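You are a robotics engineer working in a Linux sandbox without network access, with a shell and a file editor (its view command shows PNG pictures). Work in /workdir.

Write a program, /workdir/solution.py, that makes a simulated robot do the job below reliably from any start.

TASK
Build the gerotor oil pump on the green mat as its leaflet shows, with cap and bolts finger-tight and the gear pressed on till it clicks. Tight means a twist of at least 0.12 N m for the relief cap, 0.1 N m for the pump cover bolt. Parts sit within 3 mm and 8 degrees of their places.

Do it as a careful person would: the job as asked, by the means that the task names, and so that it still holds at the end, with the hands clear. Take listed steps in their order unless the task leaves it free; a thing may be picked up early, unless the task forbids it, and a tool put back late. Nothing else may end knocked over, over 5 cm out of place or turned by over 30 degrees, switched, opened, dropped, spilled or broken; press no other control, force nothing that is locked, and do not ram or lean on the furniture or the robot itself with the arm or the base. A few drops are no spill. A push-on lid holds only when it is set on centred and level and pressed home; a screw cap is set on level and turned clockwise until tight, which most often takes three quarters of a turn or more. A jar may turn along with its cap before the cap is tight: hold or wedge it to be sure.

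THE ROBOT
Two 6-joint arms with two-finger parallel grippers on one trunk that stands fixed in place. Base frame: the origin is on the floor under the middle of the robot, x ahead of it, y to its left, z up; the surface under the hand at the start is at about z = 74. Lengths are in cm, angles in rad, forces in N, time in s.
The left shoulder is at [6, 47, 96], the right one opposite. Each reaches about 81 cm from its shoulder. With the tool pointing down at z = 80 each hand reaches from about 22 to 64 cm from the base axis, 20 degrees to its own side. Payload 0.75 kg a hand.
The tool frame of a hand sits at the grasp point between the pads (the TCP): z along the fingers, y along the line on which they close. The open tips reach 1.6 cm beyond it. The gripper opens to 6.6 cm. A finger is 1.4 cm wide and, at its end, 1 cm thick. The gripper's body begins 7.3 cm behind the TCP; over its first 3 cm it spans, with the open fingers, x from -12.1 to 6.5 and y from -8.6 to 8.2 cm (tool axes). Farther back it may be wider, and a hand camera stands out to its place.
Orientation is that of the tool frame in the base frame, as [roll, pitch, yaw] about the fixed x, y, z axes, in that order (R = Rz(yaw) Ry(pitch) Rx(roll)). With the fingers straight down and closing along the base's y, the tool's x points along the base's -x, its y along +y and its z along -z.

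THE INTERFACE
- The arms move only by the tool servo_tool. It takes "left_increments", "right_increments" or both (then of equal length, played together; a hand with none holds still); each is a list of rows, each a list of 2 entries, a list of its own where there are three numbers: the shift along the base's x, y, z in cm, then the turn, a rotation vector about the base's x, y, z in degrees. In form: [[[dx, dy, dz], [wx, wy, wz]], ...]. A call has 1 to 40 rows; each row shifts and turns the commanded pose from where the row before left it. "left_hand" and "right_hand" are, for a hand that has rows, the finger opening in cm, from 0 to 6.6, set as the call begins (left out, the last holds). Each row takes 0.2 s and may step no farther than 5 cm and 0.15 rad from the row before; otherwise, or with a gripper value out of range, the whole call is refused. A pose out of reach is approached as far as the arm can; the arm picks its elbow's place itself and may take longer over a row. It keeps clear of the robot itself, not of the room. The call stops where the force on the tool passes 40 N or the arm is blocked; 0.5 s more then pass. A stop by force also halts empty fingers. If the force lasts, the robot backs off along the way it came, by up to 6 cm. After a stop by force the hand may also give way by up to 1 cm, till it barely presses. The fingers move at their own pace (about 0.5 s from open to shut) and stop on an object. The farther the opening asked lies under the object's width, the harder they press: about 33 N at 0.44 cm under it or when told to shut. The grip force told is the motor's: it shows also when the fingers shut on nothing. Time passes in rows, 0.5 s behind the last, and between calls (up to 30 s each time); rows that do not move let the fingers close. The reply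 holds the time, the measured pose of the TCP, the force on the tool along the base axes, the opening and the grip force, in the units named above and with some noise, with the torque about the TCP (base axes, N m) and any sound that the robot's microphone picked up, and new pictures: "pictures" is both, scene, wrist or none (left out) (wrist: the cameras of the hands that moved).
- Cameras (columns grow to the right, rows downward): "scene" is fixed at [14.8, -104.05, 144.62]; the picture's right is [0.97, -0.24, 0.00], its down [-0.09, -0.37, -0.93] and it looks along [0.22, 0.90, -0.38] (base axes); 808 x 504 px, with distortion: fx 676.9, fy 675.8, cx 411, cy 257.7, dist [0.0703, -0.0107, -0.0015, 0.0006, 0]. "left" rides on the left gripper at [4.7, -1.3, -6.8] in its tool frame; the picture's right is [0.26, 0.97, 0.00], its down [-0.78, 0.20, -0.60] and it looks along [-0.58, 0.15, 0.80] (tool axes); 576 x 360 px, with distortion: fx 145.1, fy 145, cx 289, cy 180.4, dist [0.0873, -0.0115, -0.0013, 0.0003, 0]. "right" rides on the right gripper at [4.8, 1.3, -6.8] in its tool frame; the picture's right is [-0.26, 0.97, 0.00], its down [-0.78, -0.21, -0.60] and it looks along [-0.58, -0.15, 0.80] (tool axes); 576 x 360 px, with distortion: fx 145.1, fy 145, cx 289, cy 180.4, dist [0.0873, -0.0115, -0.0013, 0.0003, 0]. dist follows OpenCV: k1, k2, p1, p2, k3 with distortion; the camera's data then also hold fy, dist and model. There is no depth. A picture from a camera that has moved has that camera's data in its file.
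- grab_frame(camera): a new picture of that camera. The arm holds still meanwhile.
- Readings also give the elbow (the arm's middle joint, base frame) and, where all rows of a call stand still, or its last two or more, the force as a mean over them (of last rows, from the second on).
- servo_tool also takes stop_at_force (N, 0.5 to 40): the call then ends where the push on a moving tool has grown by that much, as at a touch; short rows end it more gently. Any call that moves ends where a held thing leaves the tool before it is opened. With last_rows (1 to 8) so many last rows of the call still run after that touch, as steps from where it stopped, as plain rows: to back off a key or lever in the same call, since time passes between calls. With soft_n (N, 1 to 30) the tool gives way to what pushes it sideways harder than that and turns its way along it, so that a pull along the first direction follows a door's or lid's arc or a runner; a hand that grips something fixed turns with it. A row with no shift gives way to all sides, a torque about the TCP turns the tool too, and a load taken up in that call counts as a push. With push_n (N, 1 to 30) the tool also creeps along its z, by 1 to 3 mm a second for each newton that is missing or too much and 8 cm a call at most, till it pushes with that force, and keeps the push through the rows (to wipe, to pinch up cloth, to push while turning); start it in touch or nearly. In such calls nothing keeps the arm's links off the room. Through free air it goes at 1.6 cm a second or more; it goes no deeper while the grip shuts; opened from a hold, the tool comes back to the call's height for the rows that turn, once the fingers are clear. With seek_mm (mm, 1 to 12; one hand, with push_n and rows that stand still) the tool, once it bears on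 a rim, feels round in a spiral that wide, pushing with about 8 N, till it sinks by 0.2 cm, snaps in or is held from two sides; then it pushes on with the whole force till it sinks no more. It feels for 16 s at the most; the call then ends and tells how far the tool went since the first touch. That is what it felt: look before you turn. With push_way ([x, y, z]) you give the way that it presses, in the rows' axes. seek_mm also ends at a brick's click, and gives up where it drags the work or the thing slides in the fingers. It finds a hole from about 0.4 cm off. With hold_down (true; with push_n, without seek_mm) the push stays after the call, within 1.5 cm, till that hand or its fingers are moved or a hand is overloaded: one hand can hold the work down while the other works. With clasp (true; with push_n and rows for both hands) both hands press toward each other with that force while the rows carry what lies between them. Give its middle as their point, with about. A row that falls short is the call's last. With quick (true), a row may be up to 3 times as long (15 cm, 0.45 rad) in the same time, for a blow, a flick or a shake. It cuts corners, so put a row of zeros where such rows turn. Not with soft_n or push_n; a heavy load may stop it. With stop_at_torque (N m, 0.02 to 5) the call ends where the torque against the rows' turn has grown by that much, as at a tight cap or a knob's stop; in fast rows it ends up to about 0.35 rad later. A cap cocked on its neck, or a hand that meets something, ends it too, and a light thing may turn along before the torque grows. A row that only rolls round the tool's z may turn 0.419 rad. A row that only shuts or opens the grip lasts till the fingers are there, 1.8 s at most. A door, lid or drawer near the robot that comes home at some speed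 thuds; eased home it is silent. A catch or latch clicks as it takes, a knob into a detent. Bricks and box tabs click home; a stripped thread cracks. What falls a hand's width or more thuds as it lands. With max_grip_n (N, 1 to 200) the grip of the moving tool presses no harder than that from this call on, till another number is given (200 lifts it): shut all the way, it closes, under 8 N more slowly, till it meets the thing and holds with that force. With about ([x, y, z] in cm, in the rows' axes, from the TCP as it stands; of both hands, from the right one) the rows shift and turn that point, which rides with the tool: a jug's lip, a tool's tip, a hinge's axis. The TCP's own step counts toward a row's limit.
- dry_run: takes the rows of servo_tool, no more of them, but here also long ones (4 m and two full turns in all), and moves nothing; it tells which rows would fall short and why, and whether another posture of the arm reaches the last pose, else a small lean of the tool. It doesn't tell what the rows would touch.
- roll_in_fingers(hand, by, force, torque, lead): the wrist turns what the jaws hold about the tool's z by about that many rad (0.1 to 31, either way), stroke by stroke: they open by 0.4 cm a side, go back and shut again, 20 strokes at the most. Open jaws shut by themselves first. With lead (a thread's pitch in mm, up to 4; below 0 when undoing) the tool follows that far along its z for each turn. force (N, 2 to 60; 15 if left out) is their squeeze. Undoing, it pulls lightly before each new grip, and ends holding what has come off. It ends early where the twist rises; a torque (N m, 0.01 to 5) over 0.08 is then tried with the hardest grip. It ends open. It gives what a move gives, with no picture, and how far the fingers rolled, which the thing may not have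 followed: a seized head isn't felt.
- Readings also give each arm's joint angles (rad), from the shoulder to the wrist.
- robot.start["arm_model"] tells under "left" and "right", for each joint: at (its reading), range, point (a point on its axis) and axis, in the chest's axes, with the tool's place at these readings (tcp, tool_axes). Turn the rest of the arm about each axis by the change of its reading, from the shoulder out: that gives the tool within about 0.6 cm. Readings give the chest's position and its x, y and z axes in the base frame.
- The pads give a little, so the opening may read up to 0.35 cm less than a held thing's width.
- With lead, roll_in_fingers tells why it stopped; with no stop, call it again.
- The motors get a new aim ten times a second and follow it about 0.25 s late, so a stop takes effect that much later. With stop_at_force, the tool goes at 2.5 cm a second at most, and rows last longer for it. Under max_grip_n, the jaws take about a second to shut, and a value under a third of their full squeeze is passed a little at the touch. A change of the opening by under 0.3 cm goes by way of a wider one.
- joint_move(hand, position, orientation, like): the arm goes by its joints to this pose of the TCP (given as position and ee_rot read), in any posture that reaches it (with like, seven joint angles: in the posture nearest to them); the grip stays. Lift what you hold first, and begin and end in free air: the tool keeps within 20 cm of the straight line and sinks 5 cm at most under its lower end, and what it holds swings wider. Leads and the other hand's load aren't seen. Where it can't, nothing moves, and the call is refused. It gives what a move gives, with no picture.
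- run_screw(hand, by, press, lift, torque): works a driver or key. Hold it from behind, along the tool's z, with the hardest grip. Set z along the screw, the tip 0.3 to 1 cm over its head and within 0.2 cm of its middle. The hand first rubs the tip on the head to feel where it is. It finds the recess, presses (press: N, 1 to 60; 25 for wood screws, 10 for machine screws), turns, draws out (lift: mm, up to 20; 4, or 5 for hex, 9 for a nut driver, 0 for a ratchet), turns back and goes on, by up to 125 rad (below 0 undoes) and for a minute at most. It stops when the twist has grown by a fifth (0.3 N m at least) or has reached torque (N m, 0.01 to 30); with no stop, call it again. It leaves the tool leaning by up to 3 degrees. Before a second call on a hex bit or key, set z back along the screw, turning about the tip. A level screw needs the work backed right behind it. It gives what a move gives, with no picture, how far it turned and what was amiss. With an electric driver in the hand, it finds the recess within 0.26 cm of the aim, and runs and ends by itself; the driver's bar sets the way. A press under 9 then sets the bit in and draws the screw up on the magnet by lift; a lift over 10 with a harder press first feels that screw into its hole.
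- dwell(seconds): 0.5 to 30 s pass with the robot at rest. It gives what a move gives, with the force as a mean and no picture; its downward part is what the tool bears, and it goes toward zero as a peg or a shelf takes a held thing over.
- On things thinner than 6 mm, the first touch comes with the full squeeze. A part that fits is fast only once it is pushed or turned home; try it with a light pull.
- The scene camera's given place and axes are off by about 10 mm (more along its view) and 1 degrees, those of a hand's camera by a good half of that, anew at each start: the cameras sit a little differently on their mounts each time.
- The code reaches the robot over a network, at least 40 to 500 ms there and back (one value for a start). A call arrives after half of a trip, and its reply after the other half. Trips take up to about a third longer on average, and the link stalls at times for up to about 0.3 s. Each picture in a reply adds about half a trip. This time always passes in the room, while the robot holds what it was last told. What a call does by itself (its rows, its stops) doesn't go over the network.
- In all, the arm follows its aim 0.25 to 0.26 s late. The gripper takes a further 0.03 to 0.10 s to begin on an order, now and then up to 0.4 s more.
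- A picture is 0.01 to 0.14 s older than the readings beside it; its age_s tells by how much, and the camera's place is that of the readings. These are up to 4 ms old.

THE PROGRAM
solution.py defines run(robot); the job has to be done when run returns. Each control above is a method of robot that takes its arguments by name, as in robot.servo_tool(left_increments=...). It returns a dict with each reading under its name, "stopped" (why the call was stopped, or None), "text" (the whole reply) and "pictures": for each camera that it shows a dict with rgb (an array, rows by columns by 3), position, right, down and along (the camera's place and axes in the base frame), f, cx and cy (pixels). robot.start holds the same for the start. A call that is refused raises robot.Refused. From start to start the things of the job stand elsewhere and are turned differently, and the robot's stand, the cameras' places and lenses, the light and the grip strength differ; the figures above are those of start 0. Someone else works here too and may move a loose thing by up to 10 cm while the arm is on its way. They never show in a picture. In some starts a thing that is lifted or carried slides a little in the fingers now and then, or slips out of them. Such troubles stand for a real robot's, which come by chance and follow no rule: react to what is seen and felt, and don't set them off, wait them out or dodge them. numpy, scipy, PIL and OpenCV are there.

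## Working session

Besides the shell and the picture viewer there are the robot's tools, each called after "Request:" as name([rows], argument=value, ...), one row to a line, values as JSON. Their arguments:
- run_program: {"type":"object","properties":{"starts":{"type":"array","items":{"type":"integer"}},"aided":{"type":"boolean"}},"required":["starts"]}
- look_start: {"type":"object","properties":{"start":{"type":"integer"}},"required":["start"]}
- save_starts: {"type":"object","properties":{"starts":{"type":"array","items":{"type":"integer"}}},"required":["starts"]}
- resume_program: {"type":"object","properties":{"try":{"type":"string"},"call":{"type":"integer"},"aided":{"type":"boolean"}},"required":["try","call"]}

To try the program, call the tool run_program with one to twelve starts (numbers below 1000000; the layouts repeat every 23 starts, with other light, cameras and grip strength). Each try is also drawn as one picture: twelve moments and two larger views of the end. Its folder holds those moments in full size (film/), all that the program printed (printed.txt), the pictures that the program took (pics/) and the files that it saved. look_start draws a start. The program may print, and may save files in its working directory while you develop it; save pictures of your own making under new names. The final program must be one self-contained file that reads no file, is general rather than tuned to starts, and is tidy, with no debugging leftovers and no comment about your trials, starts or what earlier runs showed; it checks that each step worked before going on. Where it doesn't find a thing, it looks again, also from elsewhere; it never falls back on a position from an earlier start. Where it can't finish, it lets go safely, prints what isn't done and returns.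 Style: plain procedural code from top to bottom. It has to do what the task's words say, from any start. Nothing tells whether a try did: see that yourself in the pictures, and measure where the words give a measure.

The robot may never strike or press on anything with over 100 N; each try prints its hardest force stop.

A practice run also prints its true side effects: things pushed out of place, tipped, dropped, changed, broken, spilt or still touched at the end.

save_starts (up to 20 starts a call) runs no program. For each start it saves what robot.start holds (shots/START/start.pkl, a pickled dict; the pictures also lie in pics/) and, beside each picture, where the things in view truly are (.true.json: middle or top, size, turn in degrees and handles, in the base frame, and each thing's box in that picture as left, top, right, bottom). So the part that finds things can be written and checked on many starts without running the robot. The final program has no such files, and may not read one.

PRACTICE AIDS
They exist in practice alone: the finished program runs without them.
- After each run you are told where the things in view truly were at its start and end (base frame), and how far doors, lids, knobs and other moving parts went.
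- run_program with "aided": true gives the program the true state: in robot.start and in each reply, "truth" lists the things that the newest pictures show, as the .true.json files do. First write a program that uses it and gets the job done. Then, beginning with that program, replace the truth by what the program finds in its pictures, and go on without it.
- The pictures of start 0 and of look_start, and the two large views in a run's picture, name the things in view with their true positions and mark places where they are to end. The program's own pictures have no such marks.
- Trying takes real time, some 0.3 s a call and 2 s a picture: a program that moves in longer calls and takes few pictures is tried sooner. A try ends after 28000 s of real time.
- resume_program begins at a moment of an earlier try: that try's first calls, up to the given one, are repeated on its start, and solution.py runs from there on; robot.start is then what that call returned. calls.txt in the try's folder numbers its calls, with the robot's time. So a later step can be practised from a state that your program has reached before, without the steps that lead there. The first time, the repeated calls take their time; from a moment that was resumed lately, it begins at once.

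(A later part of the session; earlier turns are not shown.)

```bash
cd /workdir && wc -l src/*.py && ls dev runs | head -80
```

```text
   79 src/s1_geom.py
  123 src/s2_shape.py
   92 src/s3_parts.py
  164 src/s4_fit.py
  230 src/s5_world.py
  178 src/s6_move.py
  276 src/s7_plan.py
  333 src/s8_find.py
  172 src/s9_job.py
  156 src/s9z_run.py
 1803 total
dev:
__pycache__
c_aim.py
c_aim2.py
c_aim3.py
c_all.py
c_all.txt
c_all2.py
c_body.py
c_finger.py
c_fric.py
c_kin.py
c_shapes.py
calib.py
cams.pkl
dbg.py
drv.py
ex.py
fric.pkl
geo.py
lay.py
mock.py
mock.sh
models0.py
mounts.pkl
mv.py
o.sh
p1_geom.py
p2_shape.py
p3_fit.py
p4_arm.py
par.pkl
plot.py
probe_lib.py
show.py
sol.py
sv.py
sv2.py
sv3.py
sv4.py
sv5.py
sv6.py
t1.py
t2.py
t3.py
t4.py
t5.py
t_post.py
t_post2.py
t_why.py
tracer.py
view.py

runs:
003_start0
004_start16
005_start11
005_start2
005_start20
006_start8
007_start8
008_start8
009_start6
010_start13
010_start21
010_start6
010_start8
011_start6
012_start6
013_start29
013_start52
013_start75
014_start32
014_start35
014_start39
015_start29
015_start75
015_start98
016_start29
016_start6
```

```bash
cd /workdir && cat src/s1_geom.py src/s2_shape.py src/s3_parts.py
```

```text
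import cv2
import numpy as np
from scipy.spatial import ConvexHull, cKDTree
from scipy.spatial.transform import Rotation

# ---------------------------------------------------------------- rigid motions (cm, rad)

UP = np.array([0.0, 0.0, 1.0])
LEVEL = np.eye(4)


def turn(vector):
    return Rotation.from_rotvec(np.asarray(vector, float)).as_matrix()


def turn_vector(matrix):
    return Rotation.from_matrix(matrix[:3, :3]).as_rotvec()


def frame(place=(0, 0, 0), axes=None):
    pose = np.eye(4)
    pose[:3, 3] = place
    if axes is not None:
        pose[:3, :3] = axes[:3, :3]
    return pose


def upright(x, y, z, yaw=0.0):
    return frame((x, y, z), turn(UP * yaw))


def inverse(pose):
    return frame(-pose[:3, :3].T @ pose[:3, 3], pose[:3, :3].T)


def carry(pose, points):
    return np.asarray(points, float) @ pose[:3, :3].T + pose[:3, 3]


def nudge(step):
    return frame(step[:3], turn(step[3:]))


def difference(pose, other):
    """The step (shift, turn), in the axes of pose, that leads from pose to other."""
    step = inverse(pose) @ other
    return np.r_[step[:3, 3], turn_vector(step)]


def gap(pose, goal):
    """The shift and turn, in base axes, from a pose to a goal."""
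    return np.r_[goal[:3, 3] - pose[:3, 3], turn_vector(goal[:3, :3] @ pose[:3, :3].T)]


def passed_on(pose):
    """The step of a pose, in its own axes, for each step of the frame that it is given in."""
    back = pose[:3, :3].T
    return np.block([[back, back @ np.cross(np.eye(3), pose[:3, 3]).T], [np.zeros((3, 3)), back]])


def yaw_of(pose):
    return np.arctan2(pose[1, 0] - pose[0, 1], pose[0, 0] + pose[1, 1])


def lean_of(pose):
    return np.arccos(np.clip(pose[2, 2], -1, 1))


def wrap(angle, period=2 * np.pi):
    return (angle + period / 2) % period - period / 2


def heading(angle):
    return np.array([np.cos(angle), np.sin(angle), 0.0])


def length(vector):
    return float(np.linalg.norm(vector))

# ---------------------------------------------------------------- shapes made of upright prisms

CELL = 0.025


def ring(radius, at=(0, 0), count=None):
    """An outline round a point; the radius is a number or a function of the angle."""
    count = count or (120 if callable(radius) else int(max(24, 30 * radius)))
    angle = np.arange(count) * 2 * np.pi / count
    radius = radius(angle) if callable(radius) else radius
    return np.c_[radius * np.cos(angle), radius * np.sin(angle)] + at


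def polygon(corners, spacing=0.15):
    corners = np.asarray(corners, float)
    return np.vstack([np.linspace(a, b, max(2, int(length(b - a) / spacing)), endpoint=False)
                      for a, b in zip(corners, np.roll(corners, -1, 0))])


def box(x0, x1, y0, y1, spacing=0.2):
    return polygon([(x0, y0), (x1, y0), (x1, y1), (x0, y1)], spacing)


def hexagon(flats):
    return polygon(ring(flats / np.sqrt(3), count=6), 0.1)


def filled(shape, points, layer="solid"):
    low, high = shape[layer]
    cell = np.rint((points[..., :2] - shape["corner"]) / CELL).astype(int)
    column = np.clip(cell[..., 0], 0, low.shape[1] - 1)
    row = np.clip(cell[..., 1], 0, low.shape[0] - 1)
    return (points[..., 2] > low[row, column]) & (points[..., 2] < high[row, column])


def make_shape(prisms):
    """Prisms are (outline, foot, top, kind). Kinds: solid, hole, and blank for a solid whose edges are not used."""
    outlines = np.vstack([prism[0] for prism in prisms])
    corner = outlines.min(0) - 0.2
    size = np.ceil((outlines.max(0) + 0.2 - corner) / CELL).astype(int)[::-1]
    low, high = np.full(size, 99, np.float32), np.full(size, -99, np.float32)
    for outline, foot, top, kind in prisms:
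        inside = np.zeros(size, np.uint8)
        cv2.fillPoly(inside, [np.rint((outline - corner) / CELL * 16).astype(np.int32)], 1, shift=4)
        inside = inside > 0
        if kind == "hole":
            high[inside] = np.minimum(high[inside], foot)
        else:
            low[inside], high[inside] = np.minimum(low[inside], foot), np.maximum(high[inside], top)
    kernel = np.ones((3, 3), np.uint8)
    shape = {"corner": corner, "solid": (low, high), "walls": [],
             "core": (cv2.dilate(low, kernel) + 0.02, cv2.erode(high, kernel) - 0.02),
             "bounds": np.array([[*corner, low.min()], [*(outlines.max(0) + 0.2), high.max()]])}
    edges = []
    for number, (outline, foot, top, kind) in enumerate(prisms):
        if kind == "blank":
            continue
        along = np.c_[np.roll(outline, -1, 0) - outline, np.zeros(len(outline))]
        middle = np.c_[outline, np.zeros(len(outline))] + along / 2
        along /= np.linalg.norm(along, axis=1, keepdims=True)
        outward = np.cross(along, UP) * (-1 if kind == "hole" else 1)
        shape["walls"].append((outline, outward, foot, top, number))
        for level, height in enumerate((foot, top)):
            points = middle + UP * height
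            count = sum(filled(shape, points + 0.06 * (a * outward + b * UP)).astype(int)
                        for a in (-1, 1) for b in (-1, 1))
            label = np.full(len(points), 3 * number + level)
            edges.append(np.c_[points, along, label, np.where(count == 1, 1.0, 0.25)][count % 2 == 1])
    shape["edges"] = np.vstack(edges)
    grid = np.meshgrid(*(np.arange(a + 0.05, b, 0.16) for a, b in shape["bounds"].T))
    grid = np.stack(grid, -1).reshape(-1, 3)
    shape["bulk"] = grid[filled(shape, grid)]
    return shape


def hidden_by(shape, points, eye):
    """Which points the shape hides from the eye; all in the shape's own frame."""
    ray = eye - points
    reach = np.linalg.norm(ray, axis=1, keepdims=True)
    ray = ray / reach + 1e-9
    near, far = (shape["bounds"][0] - points) / ray, (shape["bounds"][1] - points) / ray
    first = np.maximum(np.minimum(near, far).max(1), 0.08)
    last = np.minimum(np.maximum(near, far).min(1), reach[:, 0])
    hidden = np.zeros(len(points), bool)
    cross = last > first
    if cross.any():
        steps = first[cross, None] + (last - first)[cross, None] * np.linspace(0, 1, 45) ** 1.5
        hidden[cross] = filled(shape, points[cross, None] + ray[cross, None] * steps[..., None], "core").any(1)
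    return hidden


def edges_seen(shape, eye):
    """Rows of point, direction, label and weight for the edges that an eye in the shape's frame sees."""
    edges = [shape["edges"]]
    for outline, outward, foot, top, number in shape["walls"]:
        facing = ((eye[:2] - (outline + np.roll(outline, -1, 0)) / 2) * outward[:, :2]).sum(1) > 0
        before = np.roll(outward, 1, 0)
        contour = facing != np.roll(facing, 1)
        crease = facing & ((outward * before).sum(1) < 0.7)
        heights = np.arange(foot + 0.1, top - 0.05, 0.12)
        for index in np.flatnonzero(contour | crease):
            points = np.c_[np.tile(outline[index], (len(heights), 1)), heights]
            out = outward[index] + before[index]
            out *= 0.06 / max(length(out), 1e-6)
            points = points[filled(shape, points - out) & ~filled(shape, points + out)]
            rest = [0, 0, 1, 3 * number + 2, 1.0 if contour[index] else 0.25]
            edges.append(np.c_[points, np.tile(rest, (len(points), 1))])
    edges = np.vstack(edges)
    return edges[~hidden_by(shape, edges[:, :3], eye)]



def visible_edges(members, screens, eye):
    """The edges that an eye sees of a group of shapes, with other shapes in the way. Each shape comes with its pose."""
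    found = []
    for number, (shape, pose) in enumerate(members):
        edges = edges_seen(shape, carry(inverse(pose), eye))
        edges = np.c_[carry(pose, edges[:, :3]), edges[:, 3:6] @ pose[:3, :3].T, edges[:, 6] + 100 * number, edges[:, 7]]
        for screen, place in members[:number] + members[number + 1:] + screens:
            back = inverse(place)
            edges = edges[~hidden_by(screen, carry(back, edges[:, :3]), carry(back, eye))]
        found.append(edges)
    return np.vstack(found)
# ---------------------------------------------------------------- the kit and the gripper

MAT = 74.0
BODY_TOP, POCKET_FLOOR, ECCENTRIC = 2.76, 1.38, 0.29
TOWER, TOWER_TOP, NECK_TOP = (0.0, 5.83), 3.15, 4.1
EAR, PLATE, BOSS_TOP, SHAFT_TOP, RACK_TOP = 4.9, 0.62, 2.0, 5.5, 2.0


def outer_teeth(angle):
    angle = wrap(angle, 2 * np.pi / 5)
    chord = 0.82 ** 2 - (2.36 * np.sin(angle)) ** 2
    return np.minimum(2.2, np.where(chord > 0, 2.36 * np.cos(angle) - np.sqrt(np.abs(chord)), 9))


def ears(radius, foot, top, kind):
    return [(ring(radius, (side * EAR, 0), 36), foot, top, kind) for side in (-1, 1)]


def port(angle):
    return box(3.5, 5.5, -0.8, 0.8) @ turn(UP * angle)[:2, :2].T, 0.3, 1.9, "blank"


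SHAPES = {kind: make_shape(prisms) for kind, prisms in {
    "body": [(ring(4.0), 0, BODY_TOP, "solid"), *ears(1.12, 0, BODY_TOP, "solid"),
             (box(-4.6, 4.6, -0.8, 0.8), 0, BODY_TOP, "blank"), (box(-0.7, 0.7, 3.5, 5.5), 0, 1.8, "blank"),
             port(-np.pi / 3), port(-2 * np.pi / 3),
             (ring(1.3, TOWER), 0, TOWER_TOP, "solid"), (ring(0.91, TOWER, 36), TOWER_TOP, NECK_TOP, "solid"),
             (ring(0.675, TOWER, 30), 1, NECK_TOP, "hole"),
             (ring(2.865, (ECCENTRIC, 0)), POCKET_FLOOR, BODY_TOP, "hole"),
             (ring(0.635, count=30), -0.1, POCKET_FLOOR, "hole"), *ears(0.45, 0.5, BODY_TOP, "hole")],
    "outer rotor": [(ring(2.75), 0, 1.4, "solid"), (ring(outer_teeth), -0.1, 1.4, "hole")],
    "inner rotor": [(ring(0.6), -1.1, 0, "solid"), (ring(lambda a: 1.5 + 0.31 * np.cos(4 * a), count=80), 0, 1.38, "solid"),
                    (ring(0.6), 1.38, 3.6, "solid"), (ring(0.49), 3.6, SHAFT_TOP, "solid")],
    "plunger": [(ring(0.59), 0, 1.55, "solid")],
    "spring": [(ring(0.55), 0, 2.35, "solid")],
    "cap": [(hexagon(2.17), 0, 1.9, "solid")],
    "cover": [(ring(3.99), 0, PLATE, "solid"), *ears(1.12, 0, PLATE, "solid"),
              (box(-4.6, 4.6, -0.7, 0.7), 0, PLATE, "blank"), (ring(1.38), PLATE, BOSS_TOP, "solid"),
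              (ring(0.66), -0.1, BOSS_TOP, "hole"), *ears(0.46, -0.1, PLATE, "hole")],
    "bolt": [(ring(0.4), -1.5, 0, "solid"), (ring(0.85, count=30), 0, 0.18, "solid"), (hexagon(1.3), 0.18, 1.1, "solid")],
    "gear": [(ring(lambda a: 2.14 + 0.17 * np.clip(1.3 * np.cos(24 * a), -1, 1), count=192), 0, 0.95, "solid"),
             (ring(1.09), 0.95, 1.77, "solid"), (ring(0.57), -0.1, 1.77, "hole")],
    "rack": [(box(-2.85, 23.0, -1.6, 1.6, 0.3), 0, RACK_TOP, "solid")],
}.items()}
THINGS = ["body", "cover", "outer rotor", "gear", "rack", "cap", "inner rotor", "bolt 1", "bolt 2", "plunger", "spring"]
# Where the parts stand in the rack, and where they end on the body, in the order of the leaflet.
RACK_HOLES = {"inner rotor": upright(0, 0, RACK_TOP, 0.44), "bolt 1": upright(8.1, 0, RACK_TOP, np.pi / 6),
              "bolt 2": upright(13.6, 0, RACK_TOP, np.pi / 6), "spring": upright(19.6, 0, 0.9)}
SEATS = {"outer rotor": (ECCENTRIC, 0, POCKET_FLOOR), "inner rotor": (0, 0, POCKET_FLOOR), "plunger": (*TOWER, 0.6),
         "spring": (*TOWER, 2.2), "cap": (*TOWER, 3.15), "cover": (0, 0, BODY_TOP), "bolt 1": (-EAR, 0, BODY_TOP + PLATE),
         "bolt 2": (EAR, 0, BODY_TOP + PLATE), "gear": (0, 0, POCKET_FLOOR + 3.55)}

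TIP = np.array([0.19, 0.0, 1.67])
# Cuts through a finger in the tool's frame: z, x from and to, y from and to (outward from the opening).
FINGER = [(1.67, -0.3, 0.67, 0.0, 0.22), (-1.33, -1.36, 1.29, 0.15, 1.48), (-4.2, -2.4, 1.9, 0.2, 4.2)]
FINGER_EDGES = [((0.48, 0.0, 1.67), (-0.1, 0.0, 1.67)), ((-0.371, 0.02, 1.46), (-1.567, 0.341, -1.93)),
                ((0.716, 0.305, 1.46), (1.166, 1.23, -0.73))]


def kind_of(name):
    return name.rstrip(" 12")


def shape_of(name):
    return SHAPES[kind_of(name)]


def finger_solids(opening):
    """The corners of four convex pieces that make up the two fingers."""
    return [np.array([(x, side * (opening / 2 + y), z) for z, x0, x1, y0, y1 in cuts for x in (x0, x1) for y in (y0, y1)])
            for side in (-1, 1) for cuts in zip(FINGER, FINGER[1:])]


def finger_outline(opening):
    """The fingers' edges against the background, and the way out at each point."""
    edges, outward = [], []
    for side in (-1, 1):
        for label, (ends, way) in enumerate(zip(FINGER_EDGES, ((0, 0, 1), (0, -1, 0), (0, 1, 0)))):
            a, b = (np.array(ends) + (0, opening / 2, 0)) * (1, side, 1)
            points = np.linspace(a, b, int(length(b - a) / 0.1))
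            edges.append(np.c_[points, np.tile([*(b - a) / length(b - a), label + 5 * side, 1.0], (len(points), 1))])
            outward.append(np.tile(np.multiply(way, (1, side, 1)), (len(points), 1)))
    return np.vstack(edges), np.vstack(outward)


def gripper_boxes(opening):
    """Boxes (x, y and z, each from and to) round the gripper in the tool's frame."""
    fingers = [(-x, x, opening / 2, opening / 2 + y, z0, z1)
               for x, y, z0, z1 in ((0.8, 0.9, 0.3, 1.67), (1.35, 1.5, -1.4, 0.3), (2.0, 2.6, -3.5, -1.4), (2.5, 3.6, -7.3, -3.5))]
    return np.array(fingers + [(x0, x1, -y1, -y0, z0, z1) for x0, x1, y0, y1, z0, z1 in fingers]
                    + [(-2.8, 2.8, -8.7, 8.7, -11, -7.2), (2.8, 7.0, -2.8, 2.8, -9.5, -6.5),
                       (-12.3, -2.8, -3, 3, -16, -9.5), (-3.2, 3.2, -3.5, 3.5, -22, -11)]).reshape(-1, 3, 2)
```

```bash
cd /workdir && cat src/s4_fit.py src/s5_world.py
```

```text
# ---------------------------------------------------------------- pictures and edge fitting


def make_view(picture):
    axes = np.array([picture["right"], picture["down"], picture["along"]], float).T
    return {"tone": cv2.GaussianBlur(np.asarray(picture["rgb"], np.float32), (0, 0), 0.5),
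            "told": frame(picture["position"], turn(turn_vector(axes))),
            "focus": np.array([picture["f"], picture.get("fy", picture["f"])]),
            "centre": np.array([picture["cx"], picture["cy"]]),
            "lens": np.asarray(picture.get("dist", np.zeros(5)), float), "fingers": []}


def project(view, points):
    """Pixels of points that are given in the camera's frame; far outside for what the lens can't see."""
    depth = np.maximum(points[..., 2], 1e-3)
    x, y = points[..., 0] / depth, points[..., 1] / depth
    k1, k2, p1, p2, k3 = view["lens"]
    square = np.minimum(x * x + y * y, 5.0)
    gain = 1 + square * (k1 + square * (k2 + square * k3))
    bent = np.stack([x * gain + 2 * p1 * x * y + p2 * (square + 2 * np.minimum(x * x, 5)),
                     y * gain + 2 * p2 * x * y + p1 * (square + 2 * np.minimum(y * y, 5))], -1)
    return np.clip(bent * view["focus"] + view["centre"], -5000, 5000)


def sample(image, pixels, mode=cv2.INTER_CUBIC):
    flat = pixels.reshape(-1, 2).astype(np.float32)
    count = len(flat)
    flat = np.vstack([flat, np.zeros((256 - count % 256, 2), np.float32)]).reshape(-1, 256, 2)
    values = cv2.remap(image, flat, None, mode, borderMode=cv2.BORDER_REPLICATE)
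    return values.reshape(-1, *image.shape[2:])[:count].reshape(*pixels.shape[:-1], *image.shape[2:])


def in_sight(view, points, pixels):
    """Which points of the camera's frame lie within the picture and not behind a finger."""
    rows, columns = view["tone"].shape[:2]
    seen = (pixels > 3).all(-1) & (pixels[..., 0] < columns - 4) & (pixels[..., 1] < rows - 4)
    for planes in view["fingers"]:
        slope = points @ planes[:, :3].T + 1e-9
        cut = (0.1 - planes[:, 3]) / slope
        seen &= np.where(slope < 0, cut, 0).max(-1) > np.minimum(np.where(slope > 0, cut, 1).min(-1), 1)
    return seen


def outline_in(view, pose, edges):
    """Where the picture shows a thing's edges, for a pose of it in the camera's frame."""
    points = carry(pose, edges[:, :3])
    pixels = project(view, points)
    along = project(view, carry(pose, edges[:, :3] + 0.02 * edges[:, 3:6])) - pixels
    stretch = np.linalg.norm(along, axis=1)
    keep = in_sight(view, points, pixels) & (stretch > 0.2 * np.median(np.r_[stretch, 1e-3]))
    edges, pixels, along = edges[keep], pixels[keep], along[keep] / stretch[keep, None]
    normal = np.c_[along[:, 1], -along[:, 0]]
    weight = edges[:, 7].copy()
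    if len(edges) > 1:
        a, b = cKDTree(pixels).query_pairs(2.6, output_type="ndarray").T
        same = edges[a, 6] == edges[b, 6]
        weight /= np.maximum(1, (1 + np.bincount(np.r_[a[same], b[same]], minlength=len(edges))) / 3.5)
        apart = np.abs(((pixels[a] - pixels[b]) * normal[a]).sum(1))
        crowded = ~same & (np.abs((normal[a] * normal[b]).sum(1)) > 0.8) & (apart > 0.35)
        weight[np.unique(np.r_[a[crowded], b[crowded]])] *= 0.2
    return {"points": edges[:, :3], "pixels": pixels, "normal": normal, "weight": weight}


def edge_offsets(view, pixels, normal, reach):
    """How far along each normal the most likely edge lies, and how clear it is (0 to 1)."""
    offsets = np.arange(-reach - 1, reach + 1.01, 0.5)
    colour = sample(view["tone"], pixels[:, None] + normal[:, None] * offsets[None, :, None])
    slope = np.linalg.norm(colour[:, 2:] - colour[:, :-2], axis=2)
    offsets = offsets[2:-2]
    left, middle, right = slope[:, :-2], slope[:, 1:-1], slope[:, 2:]
    floor = 6 + 0.05 * colour.mean((1, 2))[:, None]
    clear = middle ** 2 / (middle ** 2 + floor ** 2) * (middle >= left) * (middle > right)
    best = (clear * middle ** 0.4 * np.exp(-0.7 * (offsets / reach) ** 2)).argmax(1)
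    pick = np.arange(len(pixels)), best
    bend = np.minimum(left[pick] - 2 * middle[pick] + right[pick], -1e-6)
    return offsets[best] + 0.5 * np.clip(0.5 * (left[pick] - right[pick]) / bend, -0.5, 0.5), clear[pick]


def edge_rates(view, pose, points, normal):
    """How the edges move along their normals for each of the six steps of the thing in its own frame."""
    pixels = project(view, carry(pose, points))
    moves = [np.tile(axis, (len(points), 1)) for axis in np.eye(3)] + [np.cross(axis, points) for axis in np.eye(3)]
    return np.stack([((project(view, carry(pose, points + 1e-4 * move)) - pixels) * normal).sum(1) * 1e4
                     for move in moves], 1)


def fit_pose(view, pose, edges, stiffness, prior, reaches=(3, 2.5, 2, 1.5, 1.5)):
    """Fits a thing's pose in the camera to the picture's edges; the stiffness ties it to the prior pose.
    Neighbouring edge points err alike, so a long outline counts for less than its number of points."""
    fit = {"pose": pose, "score": 0.0, "count": 0.0, "strain": 0.0}
    for reach in reaches:
        seen = outline_in(view, pose, edges)
        count = float(seen["weight"].sum())
        if count < 3:
            return dict(fit, score=0.0)
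        offset, clear = edge_offsets(view, seen["pixels"], seen["normal"], reach)
        rates = edge_rates(view, pose, seen["points"], seen["normal"])
        away, step = difference(prior, pose), np.zeros(6)
        worth = seen["weight"] * clear * 12 / np.sqrt(count + 9)
        for softness in (reach, reach / 2, reach / 4, reach / 4):
            weight = worth / (1 + ((offset - rates @ step) / softness) ** 2)
            information = rates.T @ (rates * weight[:, None])
            step = np.linalg.solve(information + stiffness, rates.T @ (weight * offset) - stiffness @ away)
        pose = pose @ nudge(step)
        match = clear * np.exp(-0.5 * ((offset - rates @ step) / 0.6) ** 2)
        fit = {"pose": pose, "score": float(np.average(match, weights=seen["weight"])), "count": count,
               "information": information, "strain": float((away + step) @ stiffness @ (away + step))}
    return fit


def edge_map(image, blur):
    """For each pixel, the two parts of its edge direction doubled, each scaled by how clear the edge is."""
    across, down = (cv2.Sobel(image, cv2.CV_32F, a, 1 - a, ksize=3, scale=0.125) for a in (1, 0))
    xx, yy, xy = (across * across).sum(2), (down * down).sum(2), (across * down).sum(2)
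    size = xx + yy + (5 + 0.04 * image.mean(2)) ** 2
    return cv2.GaussianBlur(np.dstack([(xx - yy) / size, 2 * xy / size]), (0, 0), blur)


def doubled(normal):
    return np.c_[normal[:, 0] ** 2 - normal[:, 1] ** 2, 2 * normal[:, 0] * normal[:, 1]]


def best_shifts(view, seen, reach, count):
    """The shifts in pixels, within the reach, that lay an outline best on the picture's edges."""
    if "edges" not in view:
        view["edges"] = edge_map(view["tone"], 0.9)
    padded = np.pad(view["edges"], ((reach, reach), (reach, reach), (0, 0)))
    total = np.zeros((2 * reach + 1, 2 * reach + 1), np.float32)
    ways = (doubled(seen["normal"]) * seen["weight"][:, None]).astype(np.float32)
    for (column, row), way in zip(np.rint(seen["pixels"]).astype(int), ways):
        total += padded[row:row + 2 * reach + 1, column:column + 2 * reach + 1] @ way
    rows, columns = np.nonzero(total == cv2.dilate(total, np.ones((5, 5), np.uint8)))
    return [np.array([columns[i], rows[i]]) - reach for i in np.argsort(-total[rows, columns])[:count]]


def search_pose(view, prior, edges, spread, farthest):
    """The best fit of a thing that is expected at a pose in the camera, give or take a covariance."""
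    stiffness = np.linalg.inv(spread)
    seen = outline_in(view, prior, edges)
    if seen["weight"].sum() < 3:
        return {"pose": prior, "score": 0.0, "count": 0.0, "strain": 0.0, "reach": 0}
    axes = np.repeat(np.eye(2), len(seen["points"]), axis=0)
    rates = edge_rates(view, prior, np.vstack([seen["points"]] * 2), axes)
    weighted = rates * np.tile(seen["weight"], 2)[:, None] / seen["weight"].sum()
    reach = int(np.clip(3 * np.sqrt(((rates @ spread) * weighted).sum() / 2), 2, farthest))
    fits = []
    for shift in best_shifts(view, seen, reach, 1 + (reach > 3) + 2 * (reach > 12)):
        step = np.linalg.solve(weighted.T @ rates + stiffness / 5, weighted.T @ (axes @ shift))
        fits.append(fit_pose(view, prior @ nudge(step), edges, stiffness, prior))
    return dict(max(fits, key=lambda fit: fit["score"] - 0.004 * fit["strain"]), reach=reach)


def find_mount(pictures, told, opening):
    """The camera's true pose on its gripper, from the fingers' outline in pictures with different backgrounds."""
    view = make_view(dict(pictures[0], rgb=np.max([picture["rgb"] for picture in pictures], axis=0)))
    outline, outward = finger_outline(opening)
    light = cv2.GaussianBlur(np.clip(view["tone"].max(2), 45, 95), (0, 0), 1.5)
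    steps = np.stack(np.meshgrid(*(np.arange(-span, span + 0.01, 0.15) for span in (1.5, 1.5, 2.4))), -1).reshape(-1, 1, 3)
    outside, inside = (sample(light, project(view, carry(inverse(told), outline[::2, :3] + side * outward[::2] - steps)),
                              cv2.INTER_LINEAR).mean(1) for side in (0.15, -0.15))
    start = frame(steps[np.argmax(outside - inside), 0]) @ told
    stiffness = passed_on(start).T @ np.diag(1 / np.square([0.5, 0.5, 0.5, 0.007, 0.007, 0.007])) @ passed_on(start)
    fit = fit_pose(view, inverse(start), outline, stiffness, inverse(start), reaches=(4, 3, 3, 2, 1.5, 1.5))
    return inverse(fit["pose"]), fit["score"]
# ---------------------------------------------------------------- what the robot believes
# One Kalman filter holds the errors of the joint readings, the play of each arm and the pose of every thing.
# Each node has six entries in it. A thing's parent is the room (None), a hand or the pump body.

HANDS = ("left", "right")
JOINTS = [0, 1, 3, 4, 5, 6]
NODES = [hand + part for hand in HANDS for part in (" joints", " play", "")] + THINGS
PLAY = np.array([0.12, 0.12, 0.1, 0.005, 0.005, 0.005])
BAND = np.array([0.002, 0.02, 0.0075, 0.0025, 0.0042, 0.0025])
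world = {}


def slot(name):
    return slice(6 * NODES.index(name), 6 * NODES.index(name) + 6)


def known(name):
    return name in world["pose"]


def make_chain(start, hand):
    """The arm's joints. Those that count the other way round in a mirrored arm get a sign, so both arms read alike."""
    model = start["arm_model"][hand]
    chest = frame(start["chest position"], np.array(start["chest axes"], float).T)
    axes = np.array(model["axis"], float)[JOINTS] @ chest[:3, :3].T
    signs = np.where([1, 0, 0, 1, 0, 1], -np.sign(axes[0, 2]), 1)
    tool = turn(turn_vector(np.array(model["tool_axes"], float).T))
    return {"at": np.array(model["at"], float)[JOINTS] * signs, "range": np.array(model["range"], float)[JOINTS],
            "signs": signs, "axes": axes * (signs / np.linalg.norm(axes, axis=1))[:, None],
            "points": carry(chest, np.array(model["point"], float)[JOINTS]), "tool": chest @ frame(model["tcp"], tool)}


def forward(chain, joints):
    """The tool's pose, and its shift and turn in base axes for a step of each joint."""
    turns = Rotation.from_rotvec(chain["axes"] * (joints - chain["at"])[:, None]).as_matrix()
    pose, points, axes = np.eye(4), [], []
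    for point, axis, matrix in zip(chain["points"], chain["axes"], turns):
        points.append(carry(pose, point))
        axes.append(pose[:3, :3] @ axis)
        pose = pose @ frame(point - matrix @ point, matrix)
    pose = pose @ chain["tool"]
    return pose, np.vstack([np.cross(axes, pose[:3, 3] - points).T, np.transpose(axes)])


def solve_joints(chain, goal, joints):
    """The joint angles near the given ones that reach the goal, or None."""
    scale = np.array([1, 1, 1, 20, 20, 20])
    for _ in range(25):
        pose, rates = forward(chain, joints)
        miss, rates = gap(pose, goal) * scale, rates * scale[:, None]
        if length(miss) < 0.002:
            return joints
        step = np.linalg.solve(rates.T @ rates + 0.02 * np.eye(6), rates.T @ miss)
        joints = joints + step / max(1, np.abs(step).max() / 0.4)
    return None


def read_pose(reply, hand):
    return frame(reply[hand + "_position"], Rotation.from_euler("xyz", reply[hand + "_ee_rot"]).as_matrix())


def set_node(name, parent, pose, spread):
    """Gives a node a new pose that owes nothing to what was believed before."""
    world["parent"][name], world["pose"][name] = parent, pose
    world["spread"][slot(name), :] = world["spread"][:, slot(name)] = 0
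    doubt(name, spread)


def stand(name, pose, spread, lean=0.002):
    """Like set_node, for a thing that rests on the mat: it is free to shift and turn only on the level."""
    set_node(name, None, pose, np.zeros(6))
    doubt(name, [spread[0], spread[0], 0.02 + lean, lean, lean, spread[1]], LEVEL)


def doubt(name, spread, axes=None):
    """The node may have shifted and turned by so much, in its own axes or in those of a pose in the room."""
    turned = np.eye(6) if axes is None else np.kron(np.eye(2), where(name)[:3, :3].T @ axes[:3, :3])
    world["spread"][slot(name), slot(name)] += turned @ np.diag(np.square(spread)) @ turned.T


def doubt_arm(hand):
    """Drops all certainty about an arm's errors, and keeps only the best guess at those of its joints."""
    world["spread"][slot(hand + " joints"), :] = world["spread"][:, slot(hand + " joints")] = 0
    doubt(hand + " joints", np.radians([2.5, 1.5, 2.5, 6, 3, 4]))
    set_node(hand + " play", hand + " joints", np.eye(4), PLAY)
    set_node(hand, hand + " play", np.eye(4), [0.15, 0.1, 0.3, 0.005, 0.007, 0.005])


def start_world(robot):
    world.clear()
    world.update(robot=robot, parent={}, pose={}, spread=np.zeros((6 * len(NODES),) * 2), walls=np.zeros((0, 3)),
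                 working=None, heard="")
    for hand in HANDS:
        told = inverse(read_pose(robot.start, hand)) @ make_view(robot.start["pictures"][hand])["told"]
        world[hand] = {"chain": make_chain(robot.start, hand), "mount": told, "error": np.zeros(6), "sag": np.zeros(6), "band": BAND}
        doubt_arm(hand)
    take_readings(robot.start)
    for hand in HANDS:
        arm = world[hand]
        square = frame(arm["read"][:3, 3], np.rint(arm["read"]))
        aim = solve_joints(arm["chain"], square, arm["joints"]) if np.abs(square - arm["read"]).max() < 0.05 else None
        arm["aim"] = arm["joints"] if aim is None else aim


def take_readings(reply):
    """Notes where the motors stand. The farther an arm has gone, the less is known of its play."""
    for hand in HANDS:
        arm = world[hand]
        pose, rough = read_pose(reply, hand), np.array(reply[hand + "_joint angles"])[JOINTS] * arm["chain"]["signs"]
        joints = solve_joints(arm["chain"], pose, rough)
        keep = np.exp(-length(gap(arm.get("read", pose), pose) * [1, 1, 1, 10, 10, 10]) / 10)
        arm.update(read=pose, joints=rough if joints is None else joints, opening=reply[hand + "_gripper_width"])
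        name = hand + " play"
        world["pose"][name] = nudge(keep * difference(np.eye(4), world["pose"][name]))
        world["spread"][slot(name), :] *= keep
        world["spread"][:, slot(name)] *= keep
        doubt(name, PLAY * np.sqrt(1 - keep ** 2))


def locate(name):
    """A node's pose in the room, and its step in its own axes for each entry of the filter."""
    rates = np.zeros((6, len(world["spread"])))
    if name is None:
        return np.eye(4), rates
    if name.endswith("joints"):
        arm = world[name.split()[0]]
        pose, turned = forward(arm["chain"], arm["joints"] + arm["error"])
        rates[:, slot(name)] = np.kron(np.eye(2), pose[:3, :3].T) @ turned
        return pose, rates
    base, rates = locate(world["parent"][name])
    rates = passed_on(world["pose"][name]) @ rates
    rates[:, slot(name)] += np.eye(6)
    return base @ world["pose"][name], rates


def where(name):
    return locate(name)[0]


def relate(base, name):
    """Like locate, but as seen from another node."""
    (origin, origin_rates), (pose, rates) = locate(base), locate(name)
    pose = inverse(origin) @ pose
    return pose, rates - passed_on(pose) @ origin_rates


def attach(name, parent):
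    """From now on the thing moves with this parent."""
    pose, rates = relate(parent, name)
    change = np.eye(len(world["spread"]))
    change[slot(name)] = rates
    world["spread"] = change @ world["spread"] @ change.T
    world["parent"][name], world["pose"][name] = parent, pose


def displace(name, step):
    """Moves a node by a known step in its own frame."""
    change = np.eye(len(world["spread"]))
    change[slot(name), slot(name)] = passed_on(step)
    world["spread"] = change @ world["spread"] @ change.T
    world["pose"][name] = world["pose"][name] @ step


def learn(rates, step, information):
    """Takes in a measurement that has moved the entries picked by the rates by this step."""
    shared = world["spread"] @ rates.T
    before = np.linalg.inv(rates @ shared)
    gain = shared @ before
    spread = world["spread"] - gain @ shared.T + gain @ np.linalg.inv(before + information) @ gain.T
    world["spread"] = (spread + spread.T) / 2
    change = gain @ step
    for hand in HANDS:
        world[hand]["error"] = world[hand]["error"] + change[slot(hand + " joints")]
    for name in world["pose"]:
        world["pose"][name] = world["pose"][name] @ nudge(change[slot(name)])


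def assume(base, name, pose, spread):
    """Takes in that a node stands at about this pose on another."""
    expected, rates = relate(base, name)
    information = np.diag(1 / np.square(spread))
    before = np.linalg.inv(rates @ world["spread"] @ rates.T)
    learn(rates, np.linalg.solve(before + information, information @ difference(expected, pose)), information)


def hand_view(hand, picture):
    view = make_view(picture)
    back = inverse(world[hand]["mount"])
    solids = finger_solids(world[hand]["opening"])
    fingers = [ConvexHull(carry(back, solid)).equations for solid in solids]
    return dict(view, hand=hand, joints=world[hand]["joints"], back=back, fingers=fingers)


def children_of(parent):
    return [name for name in THINGS if known(name) and world["parent"][name] == parent]


def edges_of(view, name):
    """The edges that the camera should see of a thing and of all that it carries, in the thing's own frame."""
    group, back = [name] + children_of(name), inverse(where(name))
    eye = (back @ where(view["hand"]) @ inverse(view["back"]))[:3, 3]
    others = [(shape_of(other), back @ where(other)) for other in THINGS if other not in group and known(other)]
    screens = [(shape, place) for shape, place in others if length(np.cross(place[:3, 3], eye)) / length(eye)
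               < np.abs(shape["bounds"]).max() + np.abs(shape_of(name)["bounds"]).max()]
    return visible_edges([(shape_of(member), back @ where(member)) for member in group], screens, eye)


def prominence(view, name):
    """A measure of how much a picture should show of a thing."""
    points = carry(view["back"] @ relate(view["hand"], name)[0], shape_of(name)["edges"][::5, :3])
    return in_sight(view, points, project(view, points)) @ (1 / np.linalg.norm(points, axis=1))


def match(view, name, farthest=45):
    """Fits a thing to the picture, within so many pixels of where it is believed to be."""
    pose, rates = relate(view["hand"], name)
    pose = view["back"] @ pose
    edges = edges_of(view, name) if prominence(view, name) else np.zeros((0, 8))
    fit = search_pose(view, pose, edges, rates @ world["spread"] @ rates.T, farthest)
    return dict(fit, rates=rates, step=difference(pose, fit["pose"]))


def measure(view, name, farthest=45):
    """Whether the picture shows the thing where it is believed to be; if so, the belief is corrected.
    The wider the search and the less there is to see, the better the fit has to be."""
    fit = match(view, name, farthest)
    good = fit["score"] > 0.42 + np.clip(0.7 * (fit["reach"] - 3) / (fit["count"] + 1), 0, 0.3) and fit["strain"] < 30
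    if good:
        learn(fit["rates"], fit["step"], fit["information"])
    return good
```

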